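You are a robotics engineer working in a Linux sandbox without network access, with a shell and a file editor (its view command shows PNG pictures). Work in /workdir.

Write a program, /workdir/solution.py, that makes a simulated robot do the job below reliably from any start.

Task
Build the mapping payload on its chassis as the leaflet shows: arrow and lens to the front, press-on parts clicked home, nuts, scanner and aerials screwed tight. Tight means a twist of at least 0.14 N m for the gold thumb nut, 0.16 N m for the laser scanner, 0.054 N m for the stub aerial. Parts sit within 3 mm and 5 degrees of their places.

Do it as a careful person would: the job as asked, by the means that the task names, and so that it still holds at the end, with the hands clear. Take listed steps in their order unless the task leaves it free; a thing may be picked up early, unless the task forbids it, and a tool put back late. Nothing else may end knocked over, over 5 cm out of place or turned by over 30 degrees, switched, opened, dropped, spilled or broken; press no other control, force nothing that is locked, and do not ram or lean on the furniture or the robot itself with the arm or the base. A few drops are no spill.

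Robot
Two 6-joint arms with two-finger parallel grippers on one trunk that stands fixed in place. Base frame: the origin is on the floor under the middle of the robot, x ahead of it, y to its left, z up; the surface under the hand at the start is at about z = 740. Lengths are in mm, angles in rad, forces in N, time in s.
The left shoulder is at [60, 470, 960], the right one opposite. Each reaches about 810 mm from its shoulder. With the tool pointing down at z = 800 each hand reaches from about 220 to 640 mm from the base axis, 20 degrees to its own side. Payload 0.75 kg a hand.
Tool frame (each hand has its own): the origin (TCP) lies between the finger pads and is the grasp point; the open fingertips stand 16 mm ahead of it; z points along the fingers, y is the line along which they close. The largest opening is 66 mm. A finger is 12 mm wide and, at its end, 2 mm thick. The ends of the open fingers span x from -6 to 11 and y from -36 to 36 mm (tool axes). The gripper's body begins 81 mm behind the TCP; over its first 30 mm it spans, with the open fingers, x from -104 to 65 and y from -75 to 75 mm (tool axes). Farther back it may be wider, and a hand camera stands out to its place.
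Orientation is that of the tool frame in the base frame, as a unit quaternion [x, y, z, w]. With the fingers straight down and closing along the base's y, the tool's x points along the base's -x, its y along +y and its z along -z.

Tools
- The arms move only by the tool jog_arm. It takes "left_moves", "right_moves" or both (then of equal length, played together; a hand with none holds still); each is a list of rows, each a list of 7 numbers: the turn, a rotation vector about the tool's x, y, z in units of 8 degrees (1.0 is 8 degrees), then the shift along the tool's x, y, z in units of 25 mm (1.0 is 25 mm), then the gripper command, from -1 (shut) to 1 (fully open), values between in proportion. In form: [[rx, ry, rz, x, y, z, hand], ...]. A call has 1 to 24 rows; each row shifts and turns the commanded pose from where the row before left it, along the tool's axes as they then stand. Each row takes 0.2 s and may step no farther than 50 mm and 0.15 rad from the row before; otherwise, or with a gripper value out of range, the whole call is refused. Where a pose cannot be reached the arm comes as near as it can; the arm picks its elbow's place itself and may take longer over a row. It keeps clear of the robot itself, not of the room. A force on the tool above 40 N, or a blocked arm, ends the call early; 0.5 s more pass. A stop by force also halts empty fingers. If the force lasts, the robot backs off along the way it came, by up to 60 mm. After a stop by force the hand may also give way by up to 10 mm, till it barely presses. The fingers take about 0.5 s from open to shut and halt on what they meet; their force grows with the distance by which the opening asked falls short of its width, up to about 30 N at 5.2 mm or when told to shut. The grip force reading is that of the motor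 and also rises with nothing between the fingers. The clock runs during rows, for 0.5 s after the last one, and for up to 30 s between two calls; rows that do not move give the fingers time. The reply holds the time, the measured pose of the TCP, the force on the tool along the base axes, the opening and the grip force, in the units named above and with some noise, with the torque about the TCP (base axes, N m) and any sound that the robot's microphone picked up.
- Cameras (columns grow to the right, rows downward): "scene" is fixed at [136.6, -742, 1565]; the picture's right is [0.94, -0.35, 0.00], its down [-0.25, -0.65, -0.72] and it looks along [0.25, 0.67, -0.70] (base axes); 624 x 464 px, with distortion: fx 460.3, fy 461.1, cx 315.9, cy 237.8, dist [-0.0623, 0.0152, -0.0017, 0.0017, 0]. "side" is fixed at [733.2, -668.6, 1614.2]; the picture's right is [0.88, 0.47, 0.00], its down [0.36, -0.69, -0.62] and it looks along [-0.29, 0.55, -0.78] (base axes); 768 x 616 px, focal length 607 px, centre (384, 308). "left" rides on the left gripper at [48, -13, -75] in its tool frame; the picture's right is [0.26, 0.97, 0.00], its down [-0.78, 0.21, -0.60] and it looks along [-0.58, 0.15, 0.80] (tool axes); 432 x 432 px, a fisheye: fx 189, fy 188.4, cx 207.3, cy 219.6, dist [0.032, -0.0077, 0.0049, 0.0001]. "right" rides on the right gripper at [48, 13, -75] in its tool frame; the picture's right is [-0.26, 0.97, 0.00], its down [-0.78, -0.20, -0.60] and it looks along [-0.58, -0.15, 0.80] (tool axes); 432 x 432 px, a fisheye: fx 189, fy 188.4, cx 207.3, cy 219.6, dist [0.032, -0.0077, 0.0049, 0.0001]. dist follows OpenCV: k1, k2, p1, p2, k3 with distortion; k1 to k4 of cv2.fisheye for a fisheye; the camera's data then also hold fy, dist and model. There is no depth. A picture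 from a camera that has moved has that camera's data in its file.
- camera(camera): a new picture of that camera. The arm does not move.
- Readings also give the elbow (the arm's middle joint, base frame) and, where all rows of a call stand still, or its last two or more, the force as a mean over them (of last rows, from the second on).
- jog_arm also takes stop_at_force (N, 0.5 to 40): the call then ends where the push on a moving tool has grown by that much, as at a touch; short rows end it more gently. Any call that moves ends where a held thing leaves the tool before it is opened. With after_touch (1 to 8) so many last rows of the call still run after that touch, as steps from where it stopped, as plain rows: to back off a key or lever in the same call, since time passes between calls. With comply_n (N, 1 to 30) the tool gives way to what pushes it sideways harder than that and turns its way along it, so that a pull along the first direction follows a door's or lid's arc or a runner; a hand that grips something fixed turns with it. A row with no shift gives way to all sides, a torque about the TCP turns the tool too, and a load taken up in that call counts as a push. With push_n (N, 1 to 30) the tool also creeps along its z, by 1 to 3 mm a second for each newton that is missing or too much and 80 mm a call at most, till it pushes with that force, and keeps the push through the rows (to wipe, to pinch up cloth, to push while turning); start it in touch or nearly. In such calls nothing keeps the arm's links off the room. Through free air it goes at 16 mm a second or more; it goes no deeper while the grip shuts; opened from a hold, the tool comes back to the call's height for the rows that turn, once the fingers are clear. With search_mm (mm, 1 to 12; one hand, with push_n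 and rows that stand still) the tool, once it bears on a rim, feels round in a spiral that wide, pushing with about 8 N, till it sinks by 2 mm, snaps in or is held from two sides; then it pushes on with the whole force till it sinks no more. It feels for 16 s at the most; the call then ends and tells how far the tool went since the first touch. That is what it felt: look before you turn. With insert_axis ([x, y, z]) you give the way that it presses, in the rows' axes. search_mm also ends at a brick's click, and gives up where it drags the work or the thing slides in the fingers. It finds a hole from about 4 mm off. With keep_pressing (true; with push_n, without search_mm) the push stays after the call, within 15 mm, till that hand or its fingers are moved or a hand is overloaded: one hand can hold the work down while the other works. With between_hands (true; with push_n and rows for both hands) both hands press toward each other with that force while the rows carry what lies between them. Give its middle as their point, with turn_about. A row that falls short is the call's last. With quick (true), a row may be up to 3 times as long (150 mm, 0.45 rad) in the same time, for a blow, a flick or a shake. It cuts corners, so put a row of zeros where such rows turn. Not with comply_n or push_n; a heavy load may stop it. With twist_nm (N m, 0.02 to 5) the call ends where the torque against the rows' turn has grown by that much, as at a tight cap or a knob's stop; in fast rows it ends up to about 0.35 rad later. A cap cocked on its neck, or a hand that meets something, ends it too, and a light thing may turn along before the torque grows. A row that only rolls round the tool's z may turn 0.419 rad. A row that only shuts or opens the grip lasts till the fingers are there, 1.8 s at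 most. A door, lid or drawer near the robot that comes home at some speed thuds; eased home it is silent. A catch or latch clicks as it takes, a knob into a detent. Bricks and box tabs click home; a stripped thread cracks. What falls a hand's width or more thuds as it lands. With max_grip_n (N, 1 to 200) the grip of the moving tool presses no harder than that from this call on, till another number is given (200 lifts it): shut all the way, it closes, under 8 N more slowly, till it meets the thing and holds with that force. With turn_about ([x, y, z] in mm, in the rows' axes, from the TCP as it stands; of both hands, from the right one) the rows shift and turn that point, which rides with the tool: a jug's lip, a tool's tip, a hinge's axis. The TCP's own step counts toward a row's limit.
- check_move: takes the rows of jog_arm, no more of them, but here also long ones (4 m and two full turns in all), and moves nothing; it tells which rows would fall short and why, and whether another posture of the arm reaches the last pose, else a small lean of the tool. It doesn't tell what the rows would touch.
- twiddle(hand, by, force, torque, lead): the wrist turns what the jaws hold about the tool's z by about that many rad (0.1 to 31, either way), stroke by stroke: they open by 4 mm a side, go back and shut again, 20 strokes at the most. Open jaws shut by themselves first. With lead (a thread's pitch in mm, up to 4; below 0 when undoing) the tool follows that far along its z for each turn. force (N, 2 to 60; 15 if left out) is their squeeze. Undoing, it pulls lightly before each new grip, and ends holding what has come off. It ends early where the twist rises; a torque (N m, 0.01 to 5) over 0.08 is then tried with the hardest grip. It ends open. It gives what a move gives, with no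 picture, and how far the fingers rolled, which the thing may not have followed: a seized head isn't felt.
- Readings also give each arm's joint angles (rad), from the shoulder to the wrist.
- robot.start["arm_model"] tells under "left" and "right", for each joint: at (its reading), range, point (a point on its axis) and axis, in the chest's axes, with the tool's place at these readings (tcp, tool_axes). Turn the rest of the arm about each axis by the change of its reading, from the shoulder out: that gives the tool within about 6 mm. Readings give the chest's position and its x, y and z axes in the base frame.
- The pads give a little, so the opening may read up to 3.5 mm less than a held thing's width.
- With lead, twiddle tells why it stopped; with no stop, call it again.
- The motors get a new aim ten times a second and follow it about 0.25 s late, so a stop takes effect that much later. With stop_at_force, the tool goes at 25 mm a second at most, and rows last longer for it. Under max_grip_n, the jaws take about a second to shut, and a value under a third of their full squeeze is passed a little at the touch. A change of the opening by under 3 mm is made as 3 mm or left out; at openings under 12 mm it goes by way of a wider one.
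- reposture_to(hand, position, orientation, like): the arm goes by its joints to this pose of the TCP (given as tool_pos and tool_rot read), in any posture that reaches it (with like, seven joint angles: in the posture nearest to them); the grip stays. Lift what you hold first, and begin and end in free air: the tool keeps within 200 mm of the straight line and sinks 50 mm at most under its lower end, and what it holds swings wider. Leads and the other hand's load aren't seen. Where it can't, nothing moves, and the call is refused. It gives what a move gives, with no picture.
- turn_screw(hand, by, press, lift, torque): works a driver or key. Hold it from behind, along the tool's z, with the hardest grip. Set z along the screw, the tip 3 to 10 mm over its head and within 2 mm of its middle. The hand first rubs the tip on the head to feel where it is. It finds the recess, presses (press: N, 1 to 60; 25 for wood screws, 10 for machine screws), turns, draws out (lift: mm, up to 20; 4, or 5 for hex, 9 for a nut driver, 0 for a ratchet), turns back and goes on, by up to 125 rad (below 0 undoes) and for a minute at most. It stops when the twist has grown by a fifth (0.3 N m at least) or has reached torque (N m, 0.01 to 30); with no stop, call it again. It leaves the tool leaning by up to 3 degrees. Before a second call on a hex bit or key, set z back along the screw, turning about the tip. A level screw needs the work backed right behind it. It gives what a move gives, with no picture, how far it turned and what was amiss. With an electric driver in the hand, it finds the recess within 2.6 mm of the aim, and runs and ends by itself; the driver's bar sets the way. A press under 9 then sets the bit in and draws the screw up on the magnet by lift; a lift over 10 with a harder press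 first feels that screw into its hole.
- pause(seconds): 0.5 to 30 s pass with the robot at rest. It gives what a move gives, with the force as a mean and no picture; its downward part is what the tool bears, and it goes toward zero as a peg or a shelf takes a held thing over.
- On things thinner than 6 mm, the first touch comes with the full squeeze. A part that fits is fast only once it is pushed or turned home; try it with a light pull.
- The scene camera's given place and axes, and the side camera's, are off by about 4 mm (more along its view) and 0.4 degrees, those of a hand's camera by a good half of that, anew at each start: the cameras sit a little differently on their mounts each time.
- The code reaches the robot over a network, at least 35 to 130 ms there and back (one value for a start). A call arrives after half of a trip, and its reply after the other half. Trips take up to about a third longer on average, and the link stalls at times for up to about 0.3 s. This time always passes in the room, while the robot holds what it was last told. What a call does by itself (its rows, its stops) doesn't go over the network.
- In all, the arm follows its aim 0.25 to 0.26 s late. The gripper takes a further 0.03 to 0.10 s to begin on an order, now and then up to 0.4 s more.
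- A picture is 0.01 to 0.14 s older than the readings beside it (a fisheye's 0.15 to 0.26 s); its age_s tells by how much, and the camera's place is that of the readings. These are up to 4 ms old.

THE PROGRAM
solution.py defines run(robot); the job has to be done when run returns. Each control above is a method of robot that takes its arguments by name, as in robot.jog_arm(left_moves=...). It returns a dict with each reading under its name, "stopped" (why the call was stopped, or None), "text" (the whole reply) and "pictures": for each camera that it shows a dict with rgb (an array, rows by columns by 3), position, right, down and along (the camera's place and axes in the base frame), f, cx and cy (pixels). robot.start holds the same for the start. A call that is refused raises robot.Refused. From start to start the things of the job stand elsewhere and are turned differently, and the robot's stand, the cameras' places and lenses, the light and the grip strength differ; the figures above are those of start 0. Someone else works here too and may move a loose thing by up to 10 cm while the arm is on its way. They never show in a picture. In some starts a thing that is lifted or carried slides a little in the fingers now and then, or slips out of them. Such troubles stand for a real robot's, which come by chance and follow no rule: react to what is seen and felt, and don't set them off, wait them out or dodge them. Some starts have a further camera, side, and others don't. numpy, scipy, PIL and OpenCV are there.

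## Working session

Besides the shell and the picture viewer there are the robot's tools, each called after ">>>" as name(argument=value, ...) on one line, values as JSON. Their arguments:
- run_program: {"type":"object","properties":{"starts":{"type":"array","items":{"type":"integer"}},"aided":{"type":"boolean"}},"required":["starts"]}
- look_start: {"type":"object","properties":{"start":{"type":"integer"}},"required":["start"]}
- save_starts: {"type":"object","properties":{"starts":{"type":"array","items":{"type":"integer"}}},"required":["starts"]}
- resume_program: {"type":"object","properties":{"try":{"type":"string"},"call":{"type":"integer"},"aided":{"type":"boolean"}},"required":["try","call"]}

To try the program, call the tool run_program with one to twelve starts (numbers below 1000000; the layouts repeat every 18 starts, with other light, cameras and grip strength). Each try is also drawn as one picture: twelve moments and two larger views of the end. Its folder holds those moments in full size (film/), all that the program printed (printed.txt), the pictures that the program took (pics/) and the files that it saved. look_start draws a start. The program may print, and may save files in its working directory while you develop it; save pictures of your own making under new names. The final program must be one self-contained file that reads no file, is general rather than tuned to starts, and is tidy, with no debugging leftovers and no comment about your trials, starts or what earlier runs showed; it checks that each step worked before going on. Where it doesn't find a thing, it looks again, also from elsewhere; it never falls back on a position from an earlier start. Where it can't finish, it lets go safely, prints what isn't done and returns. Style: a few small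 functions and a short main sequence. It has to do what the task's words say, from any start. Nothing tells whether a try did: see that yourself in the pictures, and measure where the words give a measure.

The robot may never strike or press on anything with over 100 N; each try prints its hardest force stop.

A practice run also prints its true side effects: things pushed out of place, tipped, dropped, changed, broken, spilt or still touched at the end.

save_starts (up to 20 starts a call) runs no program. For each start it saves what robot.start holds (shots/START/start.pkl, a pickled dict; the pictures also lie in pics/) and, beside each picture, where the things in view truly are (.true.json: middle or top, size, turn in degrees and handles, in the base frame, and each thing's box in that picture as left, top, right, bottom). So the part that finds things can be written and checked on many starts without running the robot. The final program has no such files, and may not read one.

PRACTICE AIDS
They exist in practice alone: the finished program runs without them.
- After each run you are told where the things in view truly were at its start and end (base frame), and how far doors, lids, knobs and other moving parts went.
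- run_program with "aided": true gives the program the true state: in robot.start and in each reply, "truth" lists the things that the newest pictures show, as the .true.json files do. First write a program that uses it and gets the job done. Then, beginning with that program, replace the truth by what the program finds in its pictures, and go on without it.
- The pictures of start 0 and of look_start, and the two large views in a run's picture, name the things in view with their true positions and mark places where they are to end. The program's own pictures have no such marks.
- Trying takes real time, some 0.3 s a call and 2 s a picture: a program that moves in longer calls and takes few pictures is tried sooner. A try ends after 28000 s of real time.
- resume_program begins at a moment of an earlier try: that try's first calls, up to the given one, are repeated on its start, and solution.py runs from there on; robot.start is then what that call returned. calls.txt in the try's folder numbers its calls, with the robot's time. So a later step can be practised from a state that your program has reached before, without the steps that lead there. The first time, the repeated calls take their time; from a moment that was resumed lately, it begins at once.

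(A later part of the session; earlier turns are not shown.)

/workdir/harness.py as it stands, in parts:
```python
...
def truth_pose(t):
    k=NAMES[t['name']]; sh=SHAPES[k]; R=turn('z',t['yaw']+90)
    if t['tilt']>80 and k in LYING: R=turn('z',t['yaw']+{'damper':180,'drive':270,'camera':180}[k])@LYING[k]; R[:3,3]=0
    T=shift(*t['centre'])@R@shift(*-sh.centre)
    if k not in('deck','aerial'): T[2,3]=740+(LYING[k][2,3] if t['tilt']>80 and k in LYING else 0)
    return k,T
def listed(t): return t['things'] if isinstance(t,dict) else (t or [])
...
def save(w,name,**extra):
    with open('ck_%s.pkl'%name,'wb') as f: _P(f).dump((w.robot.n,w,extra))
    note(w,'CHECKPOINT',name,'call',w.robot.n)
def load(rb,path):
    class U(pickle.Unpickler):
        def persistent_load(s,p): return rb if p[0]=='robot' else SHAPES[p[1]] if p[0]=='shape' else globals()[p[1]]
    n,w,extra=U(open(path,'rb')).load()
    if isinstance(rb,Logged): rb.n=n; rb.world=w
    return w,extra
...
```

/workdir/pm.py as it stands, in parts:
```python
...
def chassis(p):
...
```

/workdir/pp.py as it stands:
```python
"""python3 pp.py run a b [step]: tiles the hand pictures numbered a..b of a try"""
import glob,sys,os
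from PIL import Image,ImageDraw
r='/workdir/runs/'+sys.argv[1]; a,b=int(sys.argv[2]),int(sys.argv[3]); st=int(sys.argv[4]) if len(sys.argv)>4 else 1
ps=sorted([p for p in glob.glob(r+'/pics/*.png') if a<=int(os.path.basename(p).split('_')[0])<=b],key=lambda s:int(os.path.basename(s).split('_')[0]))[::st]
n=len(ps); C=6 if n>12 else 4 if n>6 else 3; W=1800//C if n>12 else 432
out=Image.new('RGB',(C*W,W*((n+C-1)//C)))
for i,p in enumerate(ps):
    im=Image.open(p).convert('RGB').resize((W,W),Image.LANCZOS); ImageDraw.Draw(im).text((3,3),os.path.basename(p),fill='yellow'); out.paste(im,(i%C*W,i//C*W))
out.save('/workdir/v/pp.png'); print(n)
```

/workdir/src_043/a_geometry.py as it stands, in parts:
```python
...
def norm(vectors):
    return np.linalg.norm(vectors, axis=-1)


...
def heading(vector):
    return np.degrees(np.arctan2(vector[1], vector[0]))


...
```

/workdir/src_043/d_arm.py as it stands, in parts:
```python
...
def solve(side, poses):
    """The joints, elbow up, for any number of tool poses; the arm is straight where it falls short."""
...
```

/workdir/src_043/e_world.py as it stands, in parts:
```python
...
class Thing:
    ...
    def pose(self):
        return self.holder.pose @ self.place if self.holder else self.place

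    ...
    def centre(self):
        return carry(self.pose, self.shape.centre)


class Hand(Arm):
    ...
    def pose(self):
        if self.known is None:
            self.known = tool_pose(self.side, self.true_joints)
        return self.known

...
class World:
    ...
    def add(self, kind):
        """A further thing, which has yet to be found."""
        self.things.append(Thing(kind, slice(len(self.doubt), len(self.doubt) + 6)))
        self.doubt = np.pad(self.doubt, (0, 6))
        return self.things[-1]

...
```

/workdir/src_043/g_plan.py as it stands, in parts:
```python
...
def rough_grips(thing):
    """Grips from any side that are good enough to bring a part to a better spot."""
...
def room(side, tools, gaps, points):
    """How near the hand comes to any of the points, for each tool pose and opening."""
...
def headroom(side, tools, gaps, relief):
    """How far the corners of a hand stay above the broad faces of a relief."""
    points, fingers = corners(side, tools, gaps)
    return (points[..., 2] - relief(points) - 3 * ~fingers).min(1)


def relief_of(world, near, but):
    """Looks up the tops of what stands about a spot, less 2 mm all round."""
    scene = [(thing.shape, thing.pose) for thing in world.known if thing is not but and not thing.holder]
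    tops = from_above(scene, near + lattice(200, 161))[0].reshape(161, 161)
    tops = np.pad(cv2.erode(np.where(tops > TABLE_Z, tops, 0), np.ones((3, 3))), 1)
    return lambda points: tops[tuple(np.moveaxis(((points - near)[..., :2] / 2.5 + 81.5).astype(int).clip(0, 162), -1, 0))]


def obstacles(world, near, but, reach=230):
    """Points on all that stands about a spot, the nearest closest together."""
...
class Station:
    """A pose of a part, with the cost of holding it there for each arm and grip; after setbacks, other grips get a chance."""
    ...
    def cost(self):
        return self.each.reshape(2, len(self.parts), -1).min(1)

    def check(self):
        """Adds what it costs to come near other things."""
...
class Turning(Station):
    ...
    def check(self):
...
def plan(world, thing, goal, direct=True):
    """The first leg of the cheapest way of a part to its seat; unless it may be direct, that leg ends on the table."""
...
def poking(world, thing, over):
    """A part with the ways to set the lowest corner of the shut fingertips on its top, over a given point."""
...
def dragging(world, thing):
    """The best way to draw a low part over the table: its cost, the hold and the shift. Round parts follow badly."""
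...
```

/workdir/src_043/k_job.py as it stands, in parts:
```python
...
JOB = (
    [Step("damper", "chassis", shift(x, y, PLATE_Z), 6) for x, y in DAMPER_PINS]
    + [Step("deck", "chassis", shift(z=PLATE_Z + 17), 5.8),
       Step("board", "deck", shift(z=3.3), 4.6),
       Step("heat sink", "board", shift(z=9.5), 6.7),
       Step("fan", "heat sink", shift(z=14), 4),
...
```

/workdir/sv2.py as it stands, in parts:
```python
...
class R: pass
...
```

View /workdir/v/pp.png

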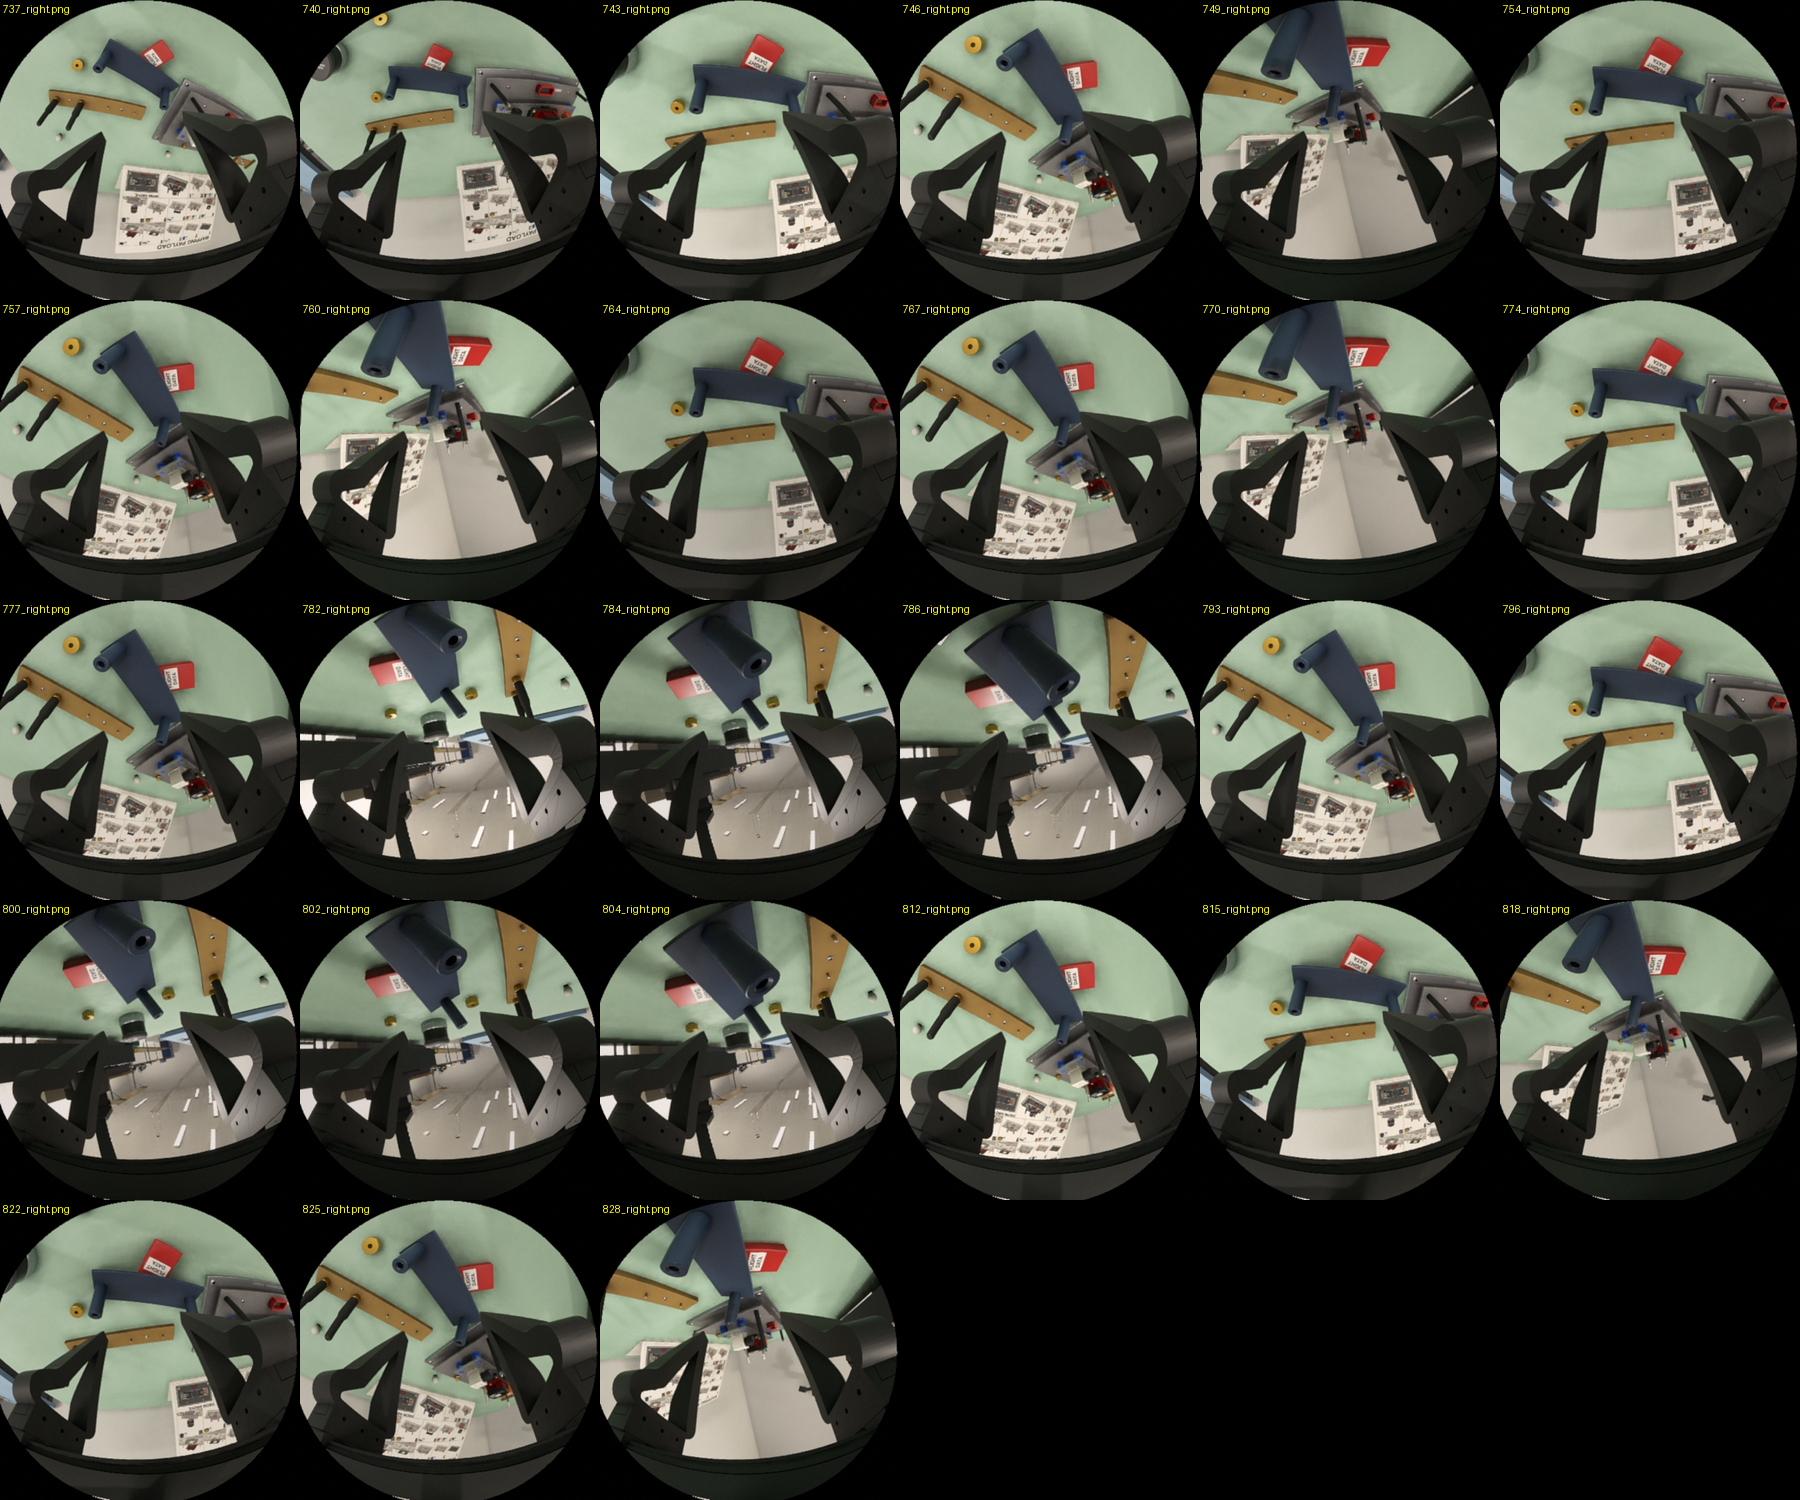

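```bash
cd /workdir && ls runs/045_start213/pics/*right.png | sed 's/.*\///; s/_.*//' | sort -n | tr '\n' ' '; ls runs/045_start213/film; python3 - <<'E'
from PIL import Image,ImageDraw
import glob
fs=sorted(glob.glob('/workdir/runs/045_start213/film/*'))
out=Image.new('RGB',(1920,1600))
for i,f in enumerate(fs):
    im=Image.open(f).convert('RGB'); ImageDraw.Draw(im).text((3,3),f.split('/')[-1],fill='yellow'); out.paste(im,(i%3*640,i//3*400))
out.save('/workdir/v/pp.png')
E
```

```text
000 067 071 074 079 082 086 090 095 099 102 106 109 113 116 121 125 128 131 135 138 313 315 317 320 323 325 339 347 353 360 437 439 443 446 450 452 461 467 468 623 626 629 631 633 636 639 646 649 652 654 657 661 663 672 679 680 728 731 734 737 740 743 746 749 754 757 760 764 767 770 774 777 782 784 786 793 796 800 802 804 812 815 818 822 825 828 832 835 839 843 846 850 852 854 860 863 866 871 874 877 881 884 888 890 892 00_0s.png
01_37s.png
02_71s.png
03_119s.png
04_197s.png
05_274s.png
06_427s.png
07_594s.png
08_773s.png
09_904s.png
10_1061s.png
11_1233s.png
```

View /workdir/v/pp.png

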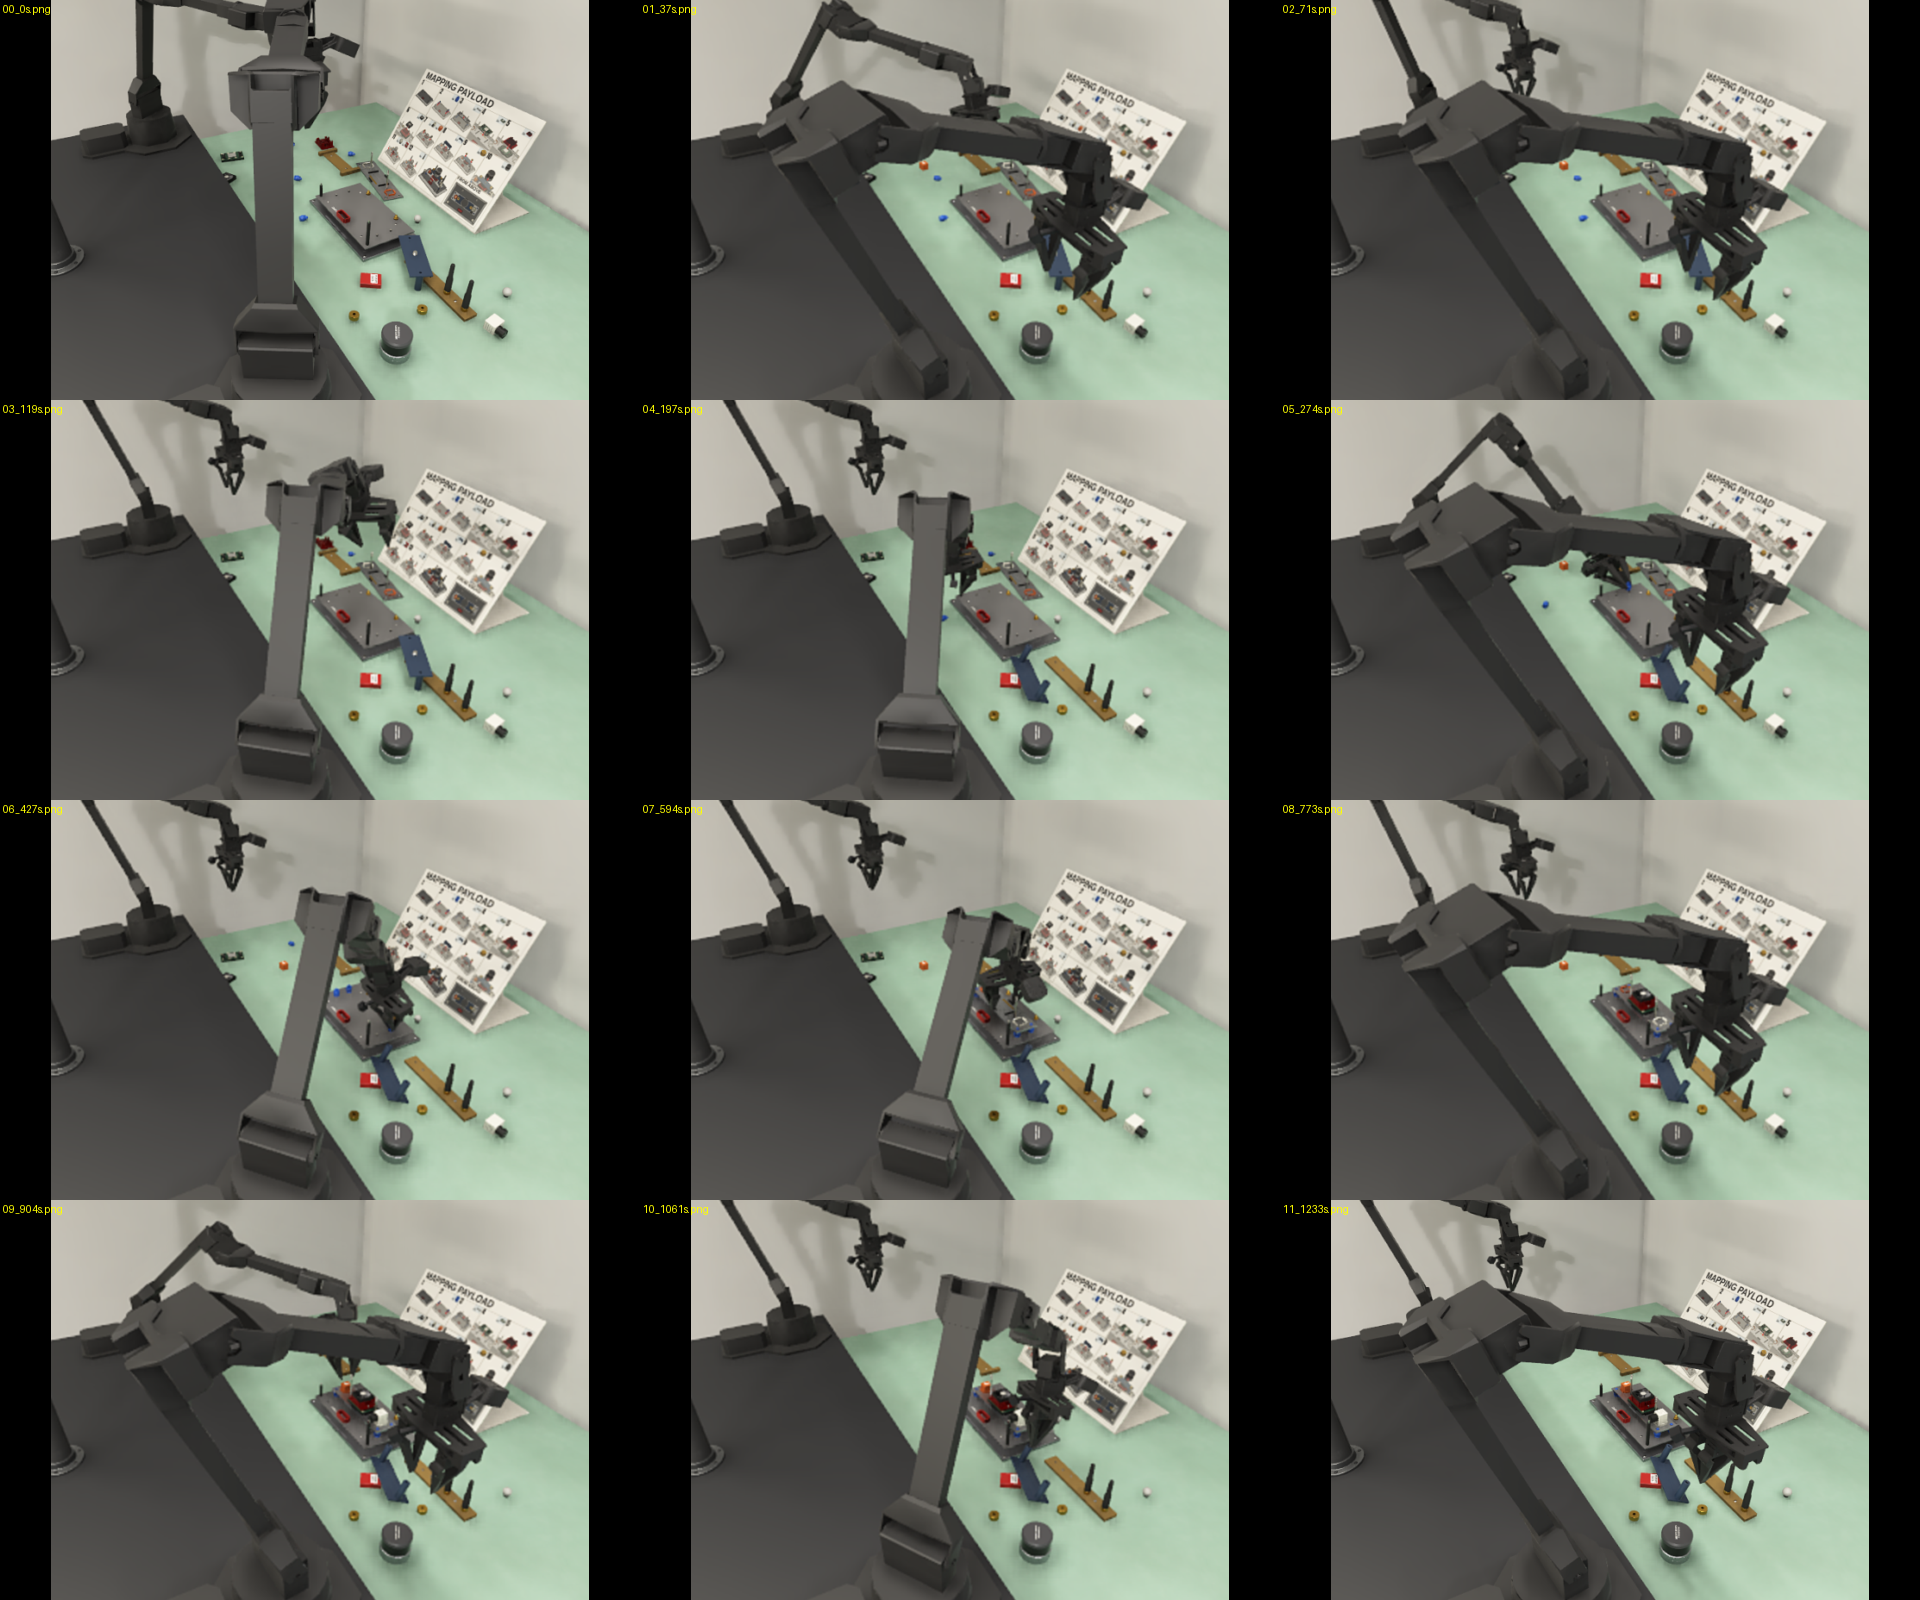

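```bash
cd /workdir && python3 pp.py 045_start213 95 150; sed -n 80,135p runs/045_start213/calls.txt | tr '\n' ';'
```

```text
15
80 125.2 s camera;81 126.0 s reposture_to;82 129.1 s jog_arm;83 129.2 s camera;84 129.9 s reposture_to;85 131.7 s jog_arm;86 131.8 s camera;87 132.6 s reposture_to;88 135.9 s jog_arm;89 136.0 s camera;90 136.8 s reposture_to;91 139.7 s jog_arm;92 139.8 s camera;93 140.6 s reposture_to;94 144.4 s jog_arm;95 144.4 s camera;96 175.2 s reposture_to;97 180.5 s jog_arm;98 181.3 s jog_arm;99 181.4 s camera;100 182.2 s reposture_to;101 185.2 s jog_arm;102 185.3 s camera;103 186.8 s reposture_to;104 187.9 s jog_arm;105 188.0 s camera;106 188.8 s reposture_to;107 191.7 s jog_arm;108 191.8 s camera;109 193.2 s reposture_to;110 197.3 s jog_arm;111 197.4 s camera;112 198.2 s reposture_to;113 201.1 s jog_arm;114 201.2 s camera;115 202.8 s reposture_to;116 208.2 s jog_arm;117 209.3 s jog_arm;118 210.3 s reposture_to;119 215.7 s jog_arm;120 218.1 s jog_arm;121 218.1 s camera;122 219.6 s jog_arm;123 219.6 s camera;124 220.8 s jog_arm;125 220.8 s camera;126 222.0 s jog_arm;127 223.6 s jog_arm;128 223.6 s camera;129 226.0 s jog_arm;130 226.0 s camera;131 227.1 s reposture_to;132 232.6 s jog_arm;133 232.7 s camera;134 234.2 s jog_arm;135 235.6 s jog_arm;
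```

View /workdir/v/pp.png

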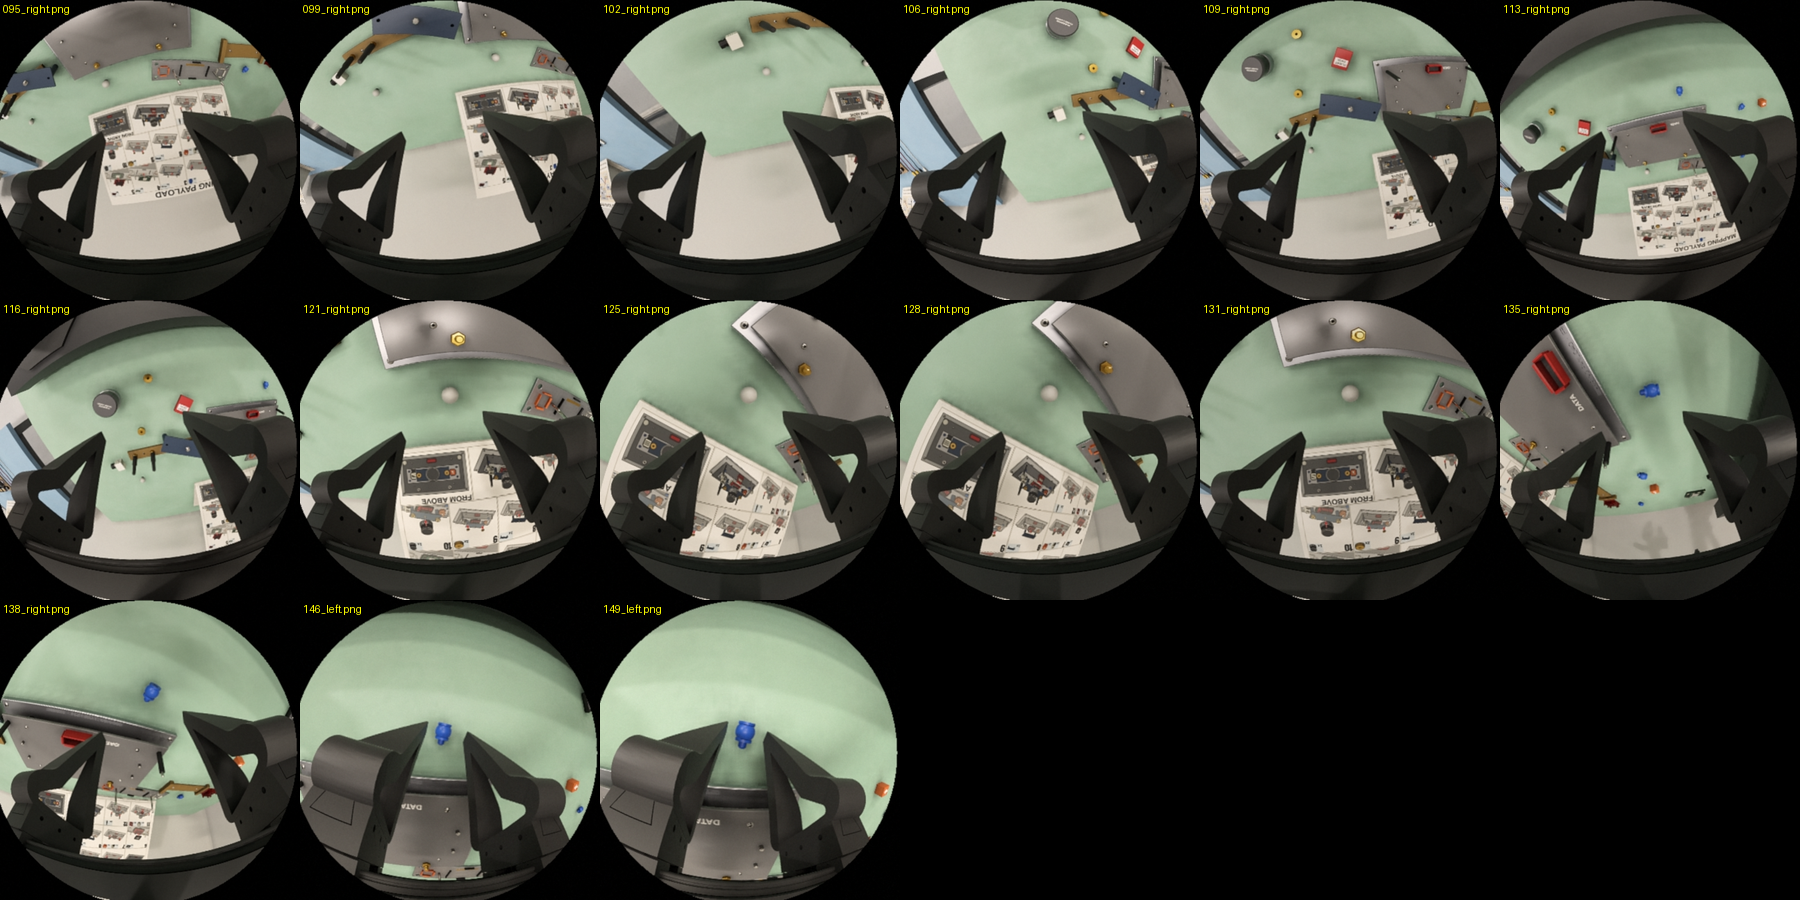

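```bash
cd /workdir && cat src/b_parts.py | sed -n 20,160p; cat dev.py; cat pl.py | head -50
```

```text
def pocket(x, y, size, lengths, z, wall, paint):
    """Four walls round an opening of the given size."""
    sides = [box((size[0] / 2, size[0] / 2 + wall), lengths[1], z, paint).at(turn("z", a)) for a in (0, 180)]
    ends = [box(lengths[0], (size[1] / 2, size[1] / 2 + wall), z, paint).at(turn("z", a)) for a in (0, 180)]
    return [solid.at(shift(x, y)) for solid in sides + ends]


def chassis_shape():
    fittings = (
        [rod(4.4, (0, 5.8), STEEL, x, y, 10) for x, y in DAMPER_PINS]
        + [rod(d, z, GOLD, x, y, 12) for x, y in AERIAL_STUDS for d, z in ((11.7, (0, 3.7)), (6, (3.7, 11)))]
        + [rod(7.5, (0, height), BLACK, x, y, 12) for x, y, height in POSTS]
        + [rod(3, (height, height + 6), STEEL, x, y, 8) for x, y, height in POSTS]
        + pocket(-54, 0, (12.8, 34.8), (12.8, 34.8), (0, 11.7), 3.1, RED)
        + [box((-68, 69), 243.4, (-3.5, 0), GREY)])
    return Shape([solid.at(shift(z=PLATE_Z)) for solid in fittings], box((-80, 79), 269.4, (0, 8), STEEL))


def deck_shape():
    return Shape(
        box(58, 212, (0, 3), STEEL), [rod(4.6, (3, 61.6), STEEL, 0, y, 10) for y in DECK_STUDS],
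        pocket(0, 0, (46, 71.2), (31.8, 21), (3, 7.6), 2.8, BLACK), mark(oblong((14, 19), 50), 3, YELLOW),
        pocket(0, 79, (23, 20.8), (17.9, 16.5), (3, 7.5), 2.5, ORANGE),
        pocket(0, -78, (25, 23), (19.8, 17.9), (3, 7.5), 2.5, WHITE),
        [mark(ring(3.9, 12, x, y), 3, ANYTHING) for x, y in DAMPER_PINS])


def board_shape():
    return Shape(
        box(45, 70, (0, 6.4), LAMINATE), box(23.8, 23.8, (6.4, 9.3), WHITE),
        [box(28, (y - 5, y + 5), (6.4, 9.3), BLACK) for y in (26, -26)], [rod(3.1, (9.3, 16), STEEL, 0, y, 8) for y in (26, -26)],
        [mark(oblong((x - 2, x + 2), (y - 3, y + 3)), 7.7, BEIGE) for x in (18, -18) for y in (-30, -10, 10, 30)])


def sink_shape():
    tabs = [box((20.4, 22.8), (y - 3, y + 3), (2.4, 17.3), WINE).at(turn("z", a)) for y in (15, -15) for a in (0, 90, 180, 270)]
    return Shape(box(45.6, 62, (0, 2.4), WINE), box(39.3, 39.5, (2.4, 13.3), WINE), tabs,
                 [mark(ring(2.2, 10, 0, y), 2.4, ANYTHING) for y in (26, -26)])


def camera_shape():
    forward = shift(-12, 0, 18) @ turn("y", -90)
    return Shape(box(23.6, 21, (0, 29.6), WHITE), [rod(d, z, BLACK).at(forward) for d, z in ((17, (0, 9)), (18.3, (9, 16.1)))])


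def sensor_shape():
    arrow = [mark([(-8.4, 0), (0.2, 6), (0.2, -6)], 19.5, WHITE), mark(oblong((0.2, 7.4), 4.4), 19.5, WHITE)]
    return Shape(box(21.5, 19.6, (0, 19.5), ORANGE), arrow)


def bridge_shape():
    return Shape(box(47.8, 132, (42.2, 45.5), NAVY), rod(9.4, (45.5, 53), STEEL),
                 [rod(14.3, (0, 42.2), NAVY, 0, y) for y in DECK_STUDS], [mark(ring(2.9, 10, 0, y), 45.5, HOLE) for y in DECK_STUDS])


def leaflet_shape():
    lean = turn("y", 29)
    shape = Shape(box((0, 3), 420, (2, 312), PRINT).at(lean), box((0, 190), 420, (0, 2), PRINT))
    shape.skin = np.vstack([shape.skin, carry(lean, list(itertools.product([0], range(-210, 211, 14), range(0, 312, 14))))])
    return shape


SHAPES = {
    "leaflet": leaflet_shape(), "rack": Shape(box(32, 195, (0, 8), WOOD)),
    "cradle": Shape(box(42, 130, (0, 4), WOOD), [box(66, (y - 5, y + 5), (0, 12), WOOD) for y in (70, -70)]),
    "chassis": chassis_shape(), "deck": deck_shape(), "board": board_shape(), "heat sink": sink_shape(),
    "camera": camera_shape(), "motion sensor": sensor_shape(), "bridge": bridge_shape(),
    "damper": Shape(rod(13.4, (0, 3.2), BLUE), ball(16, 8, BLUE), rod(13.4, (12.7, 16), BLUE), rod(6.5, (16, 21.2), BLUE, count=12),
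                    mark(ring(2.5, 10), 0, HOLE).at(turn("x", 180))),
    "fan": Shape(box(39.6, 39.6, (0, 9.8), BLACK), mark(ring(6.8, 16), 10.3, WHITE)),
    "nut": Shape(rod(20, (3.1, 12.3), GOLD, count=24), rod(11, (0, 3.1), GOLD), mark(ring(2.6, 10), 12.3, HOLE)),
    "scanner": Shape(rod(56, (0, 18.3), STEEL, count=36), rod(51.4, (18.3, 41.4), HOLE, count=36),
                     lathe([(27.4, 41.4), (27.4, 48.1), (24.9, 51)], SLATE, count=36)),
    "marker": Shape(ball(18, 12, PEARL), rod(9, (0, 4.5), BLACK)),
    "drive": Shape(box(11, 33.6, (0, 43.7), RED), mark(oblong((21.3, 36.7), 27.5), 5.5, WHITE).at(turn("y", -90))),
    "aerial": Shape(rod(13.5, (0, 9.2), GOLD, count=12), lathe([(6.65, 9.2), (6.65, 38.6), (5.2, 41)], BLACK, count=12),
                    lathe([(5.2, 41), (4.15, 75.4), (2.6, 77)], BLACK, count=12)),
}


@functools.lru_cache(None)
def squashed_damper(gap):
    return Shape([solid.at(np.diag([1, min((gap + 1.3) / 16, 1), 1, 1])) for solid in SHAPES["damper"].solids])


# The turn about z after which a part looks the same again; 0 for round ones.
SYMMETRY = {"damper": 0, "nut": 0, "scanner": 0, "marker": 0, "aerial": 0, "fan": 90, "board": 180, "heat sink": 180, "bridge": 180,
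            "rack": 180, "cradle": 180}

# Parts that come lying on their side: their pose over a spot of the table.
LYING = {
    "damper": shift(-8, 0, 8) @ turn("y", 90),
    "camera": shift(0, -15, 11) @ turn("x", -90),
    "drive": shift(-22, 0, 6) @ turn("y", 90),
}


def off_table(edge):
    """The robot's own stand, and the floor that shows between it and the near edge of the table."""
    return Shape(box((-200, 186), 1400, (700, 836), ANYTHING), box((-200, edge), 1400, (700, TABLE_Z), ANYTHING)), np.eye(4)


# The hand, in its tool frame.
TIP, PAD = np.array([4.0, 0.0, 16.0]), np.array([4.0, 0.0, 11.0])
MOUNT = {side: shift(47.65, 12.6 * sign, -74.65) for side, sign in (("left", -1), ("right", 1))}
MOUNT["left"][:3, :3] = Rotation.from_matrix([[0.2562, -0.7755, -0.577], [0.9666, 0.2055, 0.153], [0, -0.597, 0.8023]]).as_matrix()
MOUNT["right"][:3, :3] = MOUNT["left"][:3, :3] * [[-1, 1, 1], [1, -1, -1], [-1, 1, 1]]


def finger_piece(outline, y):
    """A piece of a finger from its outline in x and z; the finger tapers toward its tip."""
    return Solid([(x, np.sign(y) * (abs(y) + np.interp(z, (-55, -38.2, 16), face)), z) for x, z in outline
                  for face in ((6.7, 5, -0.34), (24.4, 22.4, 0.8))], BLACK)


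@functools.lru_cache(None)
def fingers_shape(gap):
    """The fingers as a camera sees them."""
    knuckle = [(21.9 + 6.9 * np.cos(a), -50.3 + 6.9 * np.sin(a)) for a in np.radians(np.arange(-90, 46, 22.5))]
    outlines = [
        [(-0.4, 16), (9.2, 16), (2.2, 1.2), (-11, -38.2), (-20.6, -38.2)],
        [(-11, -38.2), (-20.6, -38.2), (-26.9, -55.2), (-16.7, -55.2)],
        [(-0.4, 16), (9.2, 16), (20.2, -38.2), (10, -38.2), (2.2, 1.2)],
        [(20.2, -38.2), (10, -38.2), (14.2, -46.2)] + knuckle,
        oblong((-17.3, 22.1), (-79.6, -55.2))]
    return Shape([finger_piece(outline, y) for outline in outlines for y in (gap / 2 + 1e-3, -gap / 2 - 1e-3)],
                 box((-25, 17.4), 150, (-98, -76.2), BLACK))


@functools.lru_cache(None)
def hand_shape(side, gap):
    """All the room that a hand takes up."""
    outlines = [[(-1, 16), (9.5, 16), (20.5, -38.2), (-21, -38.2)], [(20.5, -38.2), (-21, -38.2), (30, -50), (-28, -55), (25, -76), (-20, -76)]]
    camera = [(20, -84), (20, -98), (38, -76), (56, -68), (68, -82), (52, -97)]
    bracket = [(-104, -95), (-112, -124), (-70, -142), (-24, -132), (-24, -83)]
    return Shape([finger_piece(outline, y) for outline in outlines for y in (gap / 2 + 1e-3, -gap / 2 - 1e-3)],
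                 box((-24, 24), 152, (-100, -74), BLACK), rod(80, (-225, -128), BLACK, count=8),
                 Solid([(x, MOUNT[side][1, 3] + y, z) for x, z in camera for y in (-12, 12)], BLACK),
                 Solid([(x, y, z) for x, z in bracket for y in (-23, 23)], BLACK))


"""Loads the source parts into one namespace for offline work."""
import os,glob,pickle,json,sys,time
os.environ['OMP_NUM_THREADS']=os.environ['OPENBLAS_NUM_THREADS']='1'
for _f in sorted(glob.glob('/workdir/src/[a-y]_*.py')): exec(compile(open(_f).read(),_f,'exec'))
np.set_printoptions(precision=2,suppress=True,linewidth=200)
from plot import grid,panel
def overlay(pic,items,T,half,n=400,raw=False,label=''):
    """items: list of (points in base, colour)"""
    eye=pic.pose[:3,3]; z=np.array(T,float)-eye; d=norm(z); z/=d; x=np.cross(z,UP)
    if norm(x)<.2: x=-pic.pose[:3,0]-z*(z@-pic.pose[:3,0])
    x=unit(x); y=np.cross(z,x); f=n/2/half*d
    g=(np.stack(np.meshgrid(np.arange(n),np.arange(n)),-1)-n/2+.5)/f
    uv=pic.project(eye+100*(z+g[...,:1]*x+g[...,1:]*y)).astype(np.float32)
    im=cv2.remap(pic.rgb,uv,None,cv2.INTER_CUBIC); im=(255*np.clip(im/255,0,1)**.75).astype(np.uint8)[...,::-1].copy()
    for P,col in items:
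        if not len(P): continue
        q=(np.asarray(P)-eye)@np.c_[x,y,z]; q=q[q[:,2]>1]; u=q[:,:2]/q[:,2:]*f+n/2-.5
        for a in u[np.abs(u).max(1)<5000]: cv2.circle(im,(int(round(a[0]*16)),int(round(a[1]*16))),12,col,-1,cv2.LINE_AA,4)
    cv2.putText(im,str(label),(3,14),0,.45,(0,255,255)); return im
def raw(pic,items=(),k=2,label=''):
    im=cv2.resize((255*np.clip(pic.rgb/255,0,1)**.75).astype(np.uint8)[...,::-1].copy(),None,fx=k,fy=k,interpolation=cv2.INTER_CUBIC)
    for P,col in items:
        if len(P):
            for a in (pic.project(np.asarray(P))+.5)*k-.5: cv2.circle(im,(int(round(a[0]*16)),int(round(a[1]*16))),12,col,-1,cv2.LINE_AA,4)
    cv2.putText(im,str(label),(3,14),0,.45,(0,255,255)); return im
exec(compile(open('/workdir/harness.py').read(),'harness.py','exec'))
def readlog(run):
    run=run if os.path.exists(run) else sorted(glob.glob('/workdir/runs/%s*'%run))[0]
    out=[]; f=open(run+'/log.pkl','rb')
    while True:
        try: out.append(pickle.load(f))
        except EOFError: return out
def shapeof(k): return SHAPES.get(k)
def fitview(log,i,half=None,n=330,bare=False):
    """overlay of fit record i: red = before, green = after"""
    r=log[i]; c=[x for x in log[:i] if x['what']=='camera'][-1]; pic=Picture(c['reply']['pictures'][r['side']]); pic.balance([(shapeof(k),p) for k,p in r['things']])
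    items=[]
    for col,cam,T in (((0,0,255),r['cam0'],r['before']),((0,255,0),r['cam'],r['after'])):
        sc=[(shapeof(k),p) for k,p in r['things'] if shapeof(k)]+[(fingers_shape(round(r['gap']*2)/2),r['tool'])]
        ix=r['index'] if r['index']>=0 else len(sc)-1
        if r['index']>=0: ix=sum(1 for k,p in r['things'][:ix] if shapeof(k))
        sc[ix]=(sc[ix][0],T); pic.pose=cam; e=Edges(pic,sc,ix,200)
        items.append((carry(r['cam']@inverse(cam)@T,e.points),col))
    sh=sc[ix][0]
    return overlay(pic,[] if bare else items,carry(r['after'],sh.centre),half or sh.radius*1.25+6,n,label='%d %s q%.2f s%.0f'%(r['n'],r['kind'],r['q'] or 0,r['surprise']))
"""offline planning through the whole job on surveyed worlds: pl.py run..."""
from sv2 import *
def lean(T): return np.degrees(np.arccos(-T[2,2]))
def stocked(run):
    f='v/w_%s.pkl'%run
    if not os.path.exists(f):
        w,pics=surveyed(run); take_stock(w,pics); w.robot=None
        class P(pickle.Pickler):
            def persistent_id(s,o):
                if isinstance(o,R): return ('robot',)
                if isinstance(o,Shape): return ('shape','nut')
                if isinstance(o,type) and o.__name__ in('World','Hand','Thing'): return ('class',o.__name__)
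        with open(f,'wb') as g: P(g).dump((0,w,{}))
    return load(R(),f)[0]
if __name__=='__main__':
  for run in sys.argv[1:]:
    w=stocked(run); t0=time.time(); out=[]
    for st in JOB:
        base=next(p for p in w.things if p.kind==st.base); seat=base.pose@st.seat
        x=min([p for p in w.things if p.kind==st.kind and p not in w.built],key=lambda p:norm(p.centre-seat[:3,3]))
        g=(Turning if st.kind in THREADS else Station)(w,x,seat,8).check(); txt=''
        for _ in range(5):
            leg=plan(w,x,g); txt+='%s%.0f>%.0f '%(leg.take.hand.side[0],lean(leg.take.part@leg.take.grip.pose),lean(leg.put.part@leg.put.grip.pose))
            if _==0: cost=leg.cost
            if leg.last or not np.isfinite(leg.cost): break
            x.place=leg.put.part
        if cost>float(os.environ.get('C',8.5)): out.append('%s(%.0f,%.0f) %s=%.0f'%(st.kind[:4],*x.pose[:2,3],txt if np.isfinite(cost) else '',cost))
        x.place=seat; w.built.append(x)
    print('L%d'%(int(run.split('start')[1])%18),'%.0fs'%(time.time()-t0),'; '.join(out),flush=True)
```

```bash
cd /workdir && cat > r1.py <<'E'
from sv2 import *
def lean(T): return np.degrees(np.arccos(-T[2,2]))
w,ex=load(R(),'runs/044_start104/ck_step3.pkl')
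x=[t for t in w.things if t.kind=='damper' and t not in w.built][0]
print(x.centre,w.chassis.pose[:3,3],[(t.kind,t.centre.round()) for t in w.things if t.kind in('leaflet','marker')])
x.place=truth_pose(dict(name='blue damper',yaw=-15,tilt=90,centre=[645,7,748]))[1]
g=Station(w,x,w.chassis.pose@JOB[3].seat,8).check()
t=time.time(); leg=plan(w,x,g); print('plan',leg.cost,time.time()-t)
ro=rough_grips(x); s=Station(w,x,x.pose,9,ro); print(len(ro),np.isfinite(s.each).sum(1),s.each.min(1))
middle=x.centre; pts,rel=obstacles(w,middle,x),relief_of(w,middle,x)
for costs,h in zip(s.each,w.hands):
    f=np.flatnonzero(np.isfinite(costs)); P=h.side,s.tools[f],s.gaps[f]
    if not len(f): continue
    a,b=room(*P,pts),headroom(*P,rel); o=np.argsort(-np.minimum(a,b))[:6]
    for k in o: print(h.side,'room %.1f head %.1f'%(a[k],b[k]),'lean %.0f'%lean(s.tools[f[k]]),'az %.0f'%heading(s.tools[f[k]][:3,2]),'cost %.1f'%costs[f[k]],solve(h.side,s.tools[f[k]]))
print(dragging(w,x)); p=poking(w,x,x.centre); print(p.cost.min(1))
E
python3 r1.py; sed -n 1,20p src/b_parts.py
```

```text
[505.71 273.5  747.99] [501.15  -3.4  739.92] [('leaflet', array([ 837., -131.,  872.])), ('marker', array([ 436., -187.,  750.])), ('marker', array([ 442., -232.,  750.]))]
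plan inf 0.4534640312194824
828 [0 0] [inf inf]
(inf, None, None)
[inf inf]
# ----------------------------------------------------------------------------
# The things of the job. A part's frame lies in the middle of its underside and
# is square to the chassis once the part is built in; the front is -x.
# ----------------------------------------------------------------------------

TABLE, ANYTHING = (150, 185, 160, 0.2), (120, 120, 120, 1.0)
GREY, STEEL, BLACK, HOLE = (112, 115, 110, 0.35), (150, 152, 150, 0.6), (42, 45, 42, 0.4), (25, 25, 22, 0.5)
WHITE, GOLD, YELLOW, BEIGE = (215, 222, 210, 0.2), (150, 132, 62, 0.6), (190, 165, 80, 0.3), (200, 200, 165, 0.25)
RED, WINE, ORANGE, WOOD = (170, 62, 58, 0.4), (100, 22, 20, 0.4), (200, 132, 90, 0.35), (132, 114, 69, 0.25)
PEARL, PRINT = (188, 192, 182, 0.25), (205, 208, 196, 0.7)
BLUE, NAVY, LAMINATE, SLATE = (52, 88, 165, 0.25), (55, 68, 80, 0.3), (48, 72, 55, 0.4), (80, 84, 81, 0.35)

PLATE_Z = 26.0
DAMPER_PINS = [(x, y) for y in (96, -96) for x in (19, -19)]
POSTS = [(-56, 112, 36), (-56, -112, 64)]
AERIAL_STUDS = [(58, 62), (58, -62)]
DECK_STUDS = (56, -56)


def pocket(x, y, size, lengths, z, wall, paint):
```

```bash
cd /workdir && cat > mv.py <<'E'
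from dev import *
for run in sorted(glob.glob('runs/0[34]*_start*')):
    if run[5:8] not in('034','040','042','044') or not os.path.exists(run+'/log.pkl'): continue
    last={}; out=[]; touched=set(); first=None
    f=open(run+'/log.pkl','rb')
    while True:
        try: r=pickle.load(f)
        except Exception: break
        if r['n']>700: break
        if 'reply' not in r: continue
        rp=r['reply']; T=listed(rp.get('truth'))
        for k,v in last.items():
            for s in('left','right'):
                if norm(np.array(rp[s+'_tool_pos'])-v[0])<30: touched.add(k)
        if r['what']!='camera': continue
        for t in T:
            c=np.array(t['centre']); key=t.get('id') or t.get('key')
            same=[k for k in last if k[0]==t['name']]
            k=min(same,key=lambda k:norm(last[k][0]-c)) if same else None
            if k and norm(last[k][0]-c)<8: last[k]=(c,r['n'],t['yaw'],t['tilt']); continue
            gone=[k for k in same if k not in touched and norm(last[k][0]-c)<115 and not any(u['name']==t['name'] and norm(np.array(u['centre'])-last[k][0])<8 for u in T)]
            if gone and r['n']>90 and min(norm(np.array(rp[s+'_tool_pos'])-c) for s in('left','right'))>25:
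                k=gone[0]; out.append('%s %s@%d->%s@%d d%.0f yaw%+.0f tilt%.0f'%(t['name'][-6:],np.int32(last[k][0]),last[k][1],np.int32(c),r['n'],norm(c-last[k][0]),t['yaw']-last[k][2],t['tilt'])); last[k]=(c,r['n'],t['yaw'],t['tilt'])
            else: last[(t['name'],len(last))]=(c,r['n'],t['yaw'],t['tilt'])
    if out: print(run[5:],'; '.join(out[:3]),flush=True)
E
timeout 560 python3 mv.py; python3 -c "
import pickle;s=pickle.load(open('shots/0/start.pkl','rb'));print([j['range'] for j in s['arm_model']['right']['joints']] if 'joints' in s['arm_model']['right'] else s['arm_model']['right'])"
```

```text
{'at': [1.06465, 0.355, 0.0, 1.1322, -0.0007, 1.66696, 1.0636], 'range': [[-3.05433, 3.05433], [-1.81514, 1.22173], [0.0, 0.0], [0.03491, 3.10669], [-3.05433, 3.05433], [-1.8326, 2.19911], [-3.05433, 3.05433]], 'point': [[60.0, -470.0, -48.1], [60.0, -470.0, 0.0], [60.0, -470.0, 0.0], [137.6, -330.0, 260.6], [234.2, -155.7, 277.3], [282.5, -68.5, 285.6], [282.0, -69.7, 180.9]], 'axis': [[0.0, 0.0, 1.0], [-0.8746, 0.4848, 0.0], [0.0, 0.0, 0.0], [-0.8746, 0.4848, 0.0], [0.4831, 0.8716, 0.0835], [-0.8746, 0.4848, -0.0006], [-0.0056, -0.0113, -0.9999]], 'slides': [False, False, False, False, False, False, False], 'tcp': [281.5, -70.8, 85.9], 'tool_axes': [[-1.0, -0.0002, 0.0048], [-0.0003, 0.9999, -0.0113], [-0.0048, -0.0113, -0.9999]]}Traceback (most recent call last):
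  File "/workdir/mv.py", line 14, in <module>
    if norm(np.array(rp[s+'_tool_pos'])-v[0])<30: touched.add(k)
                     ~~^^^^^^^^^^^^^^^
KeyError: 'left_tool_pos'
```

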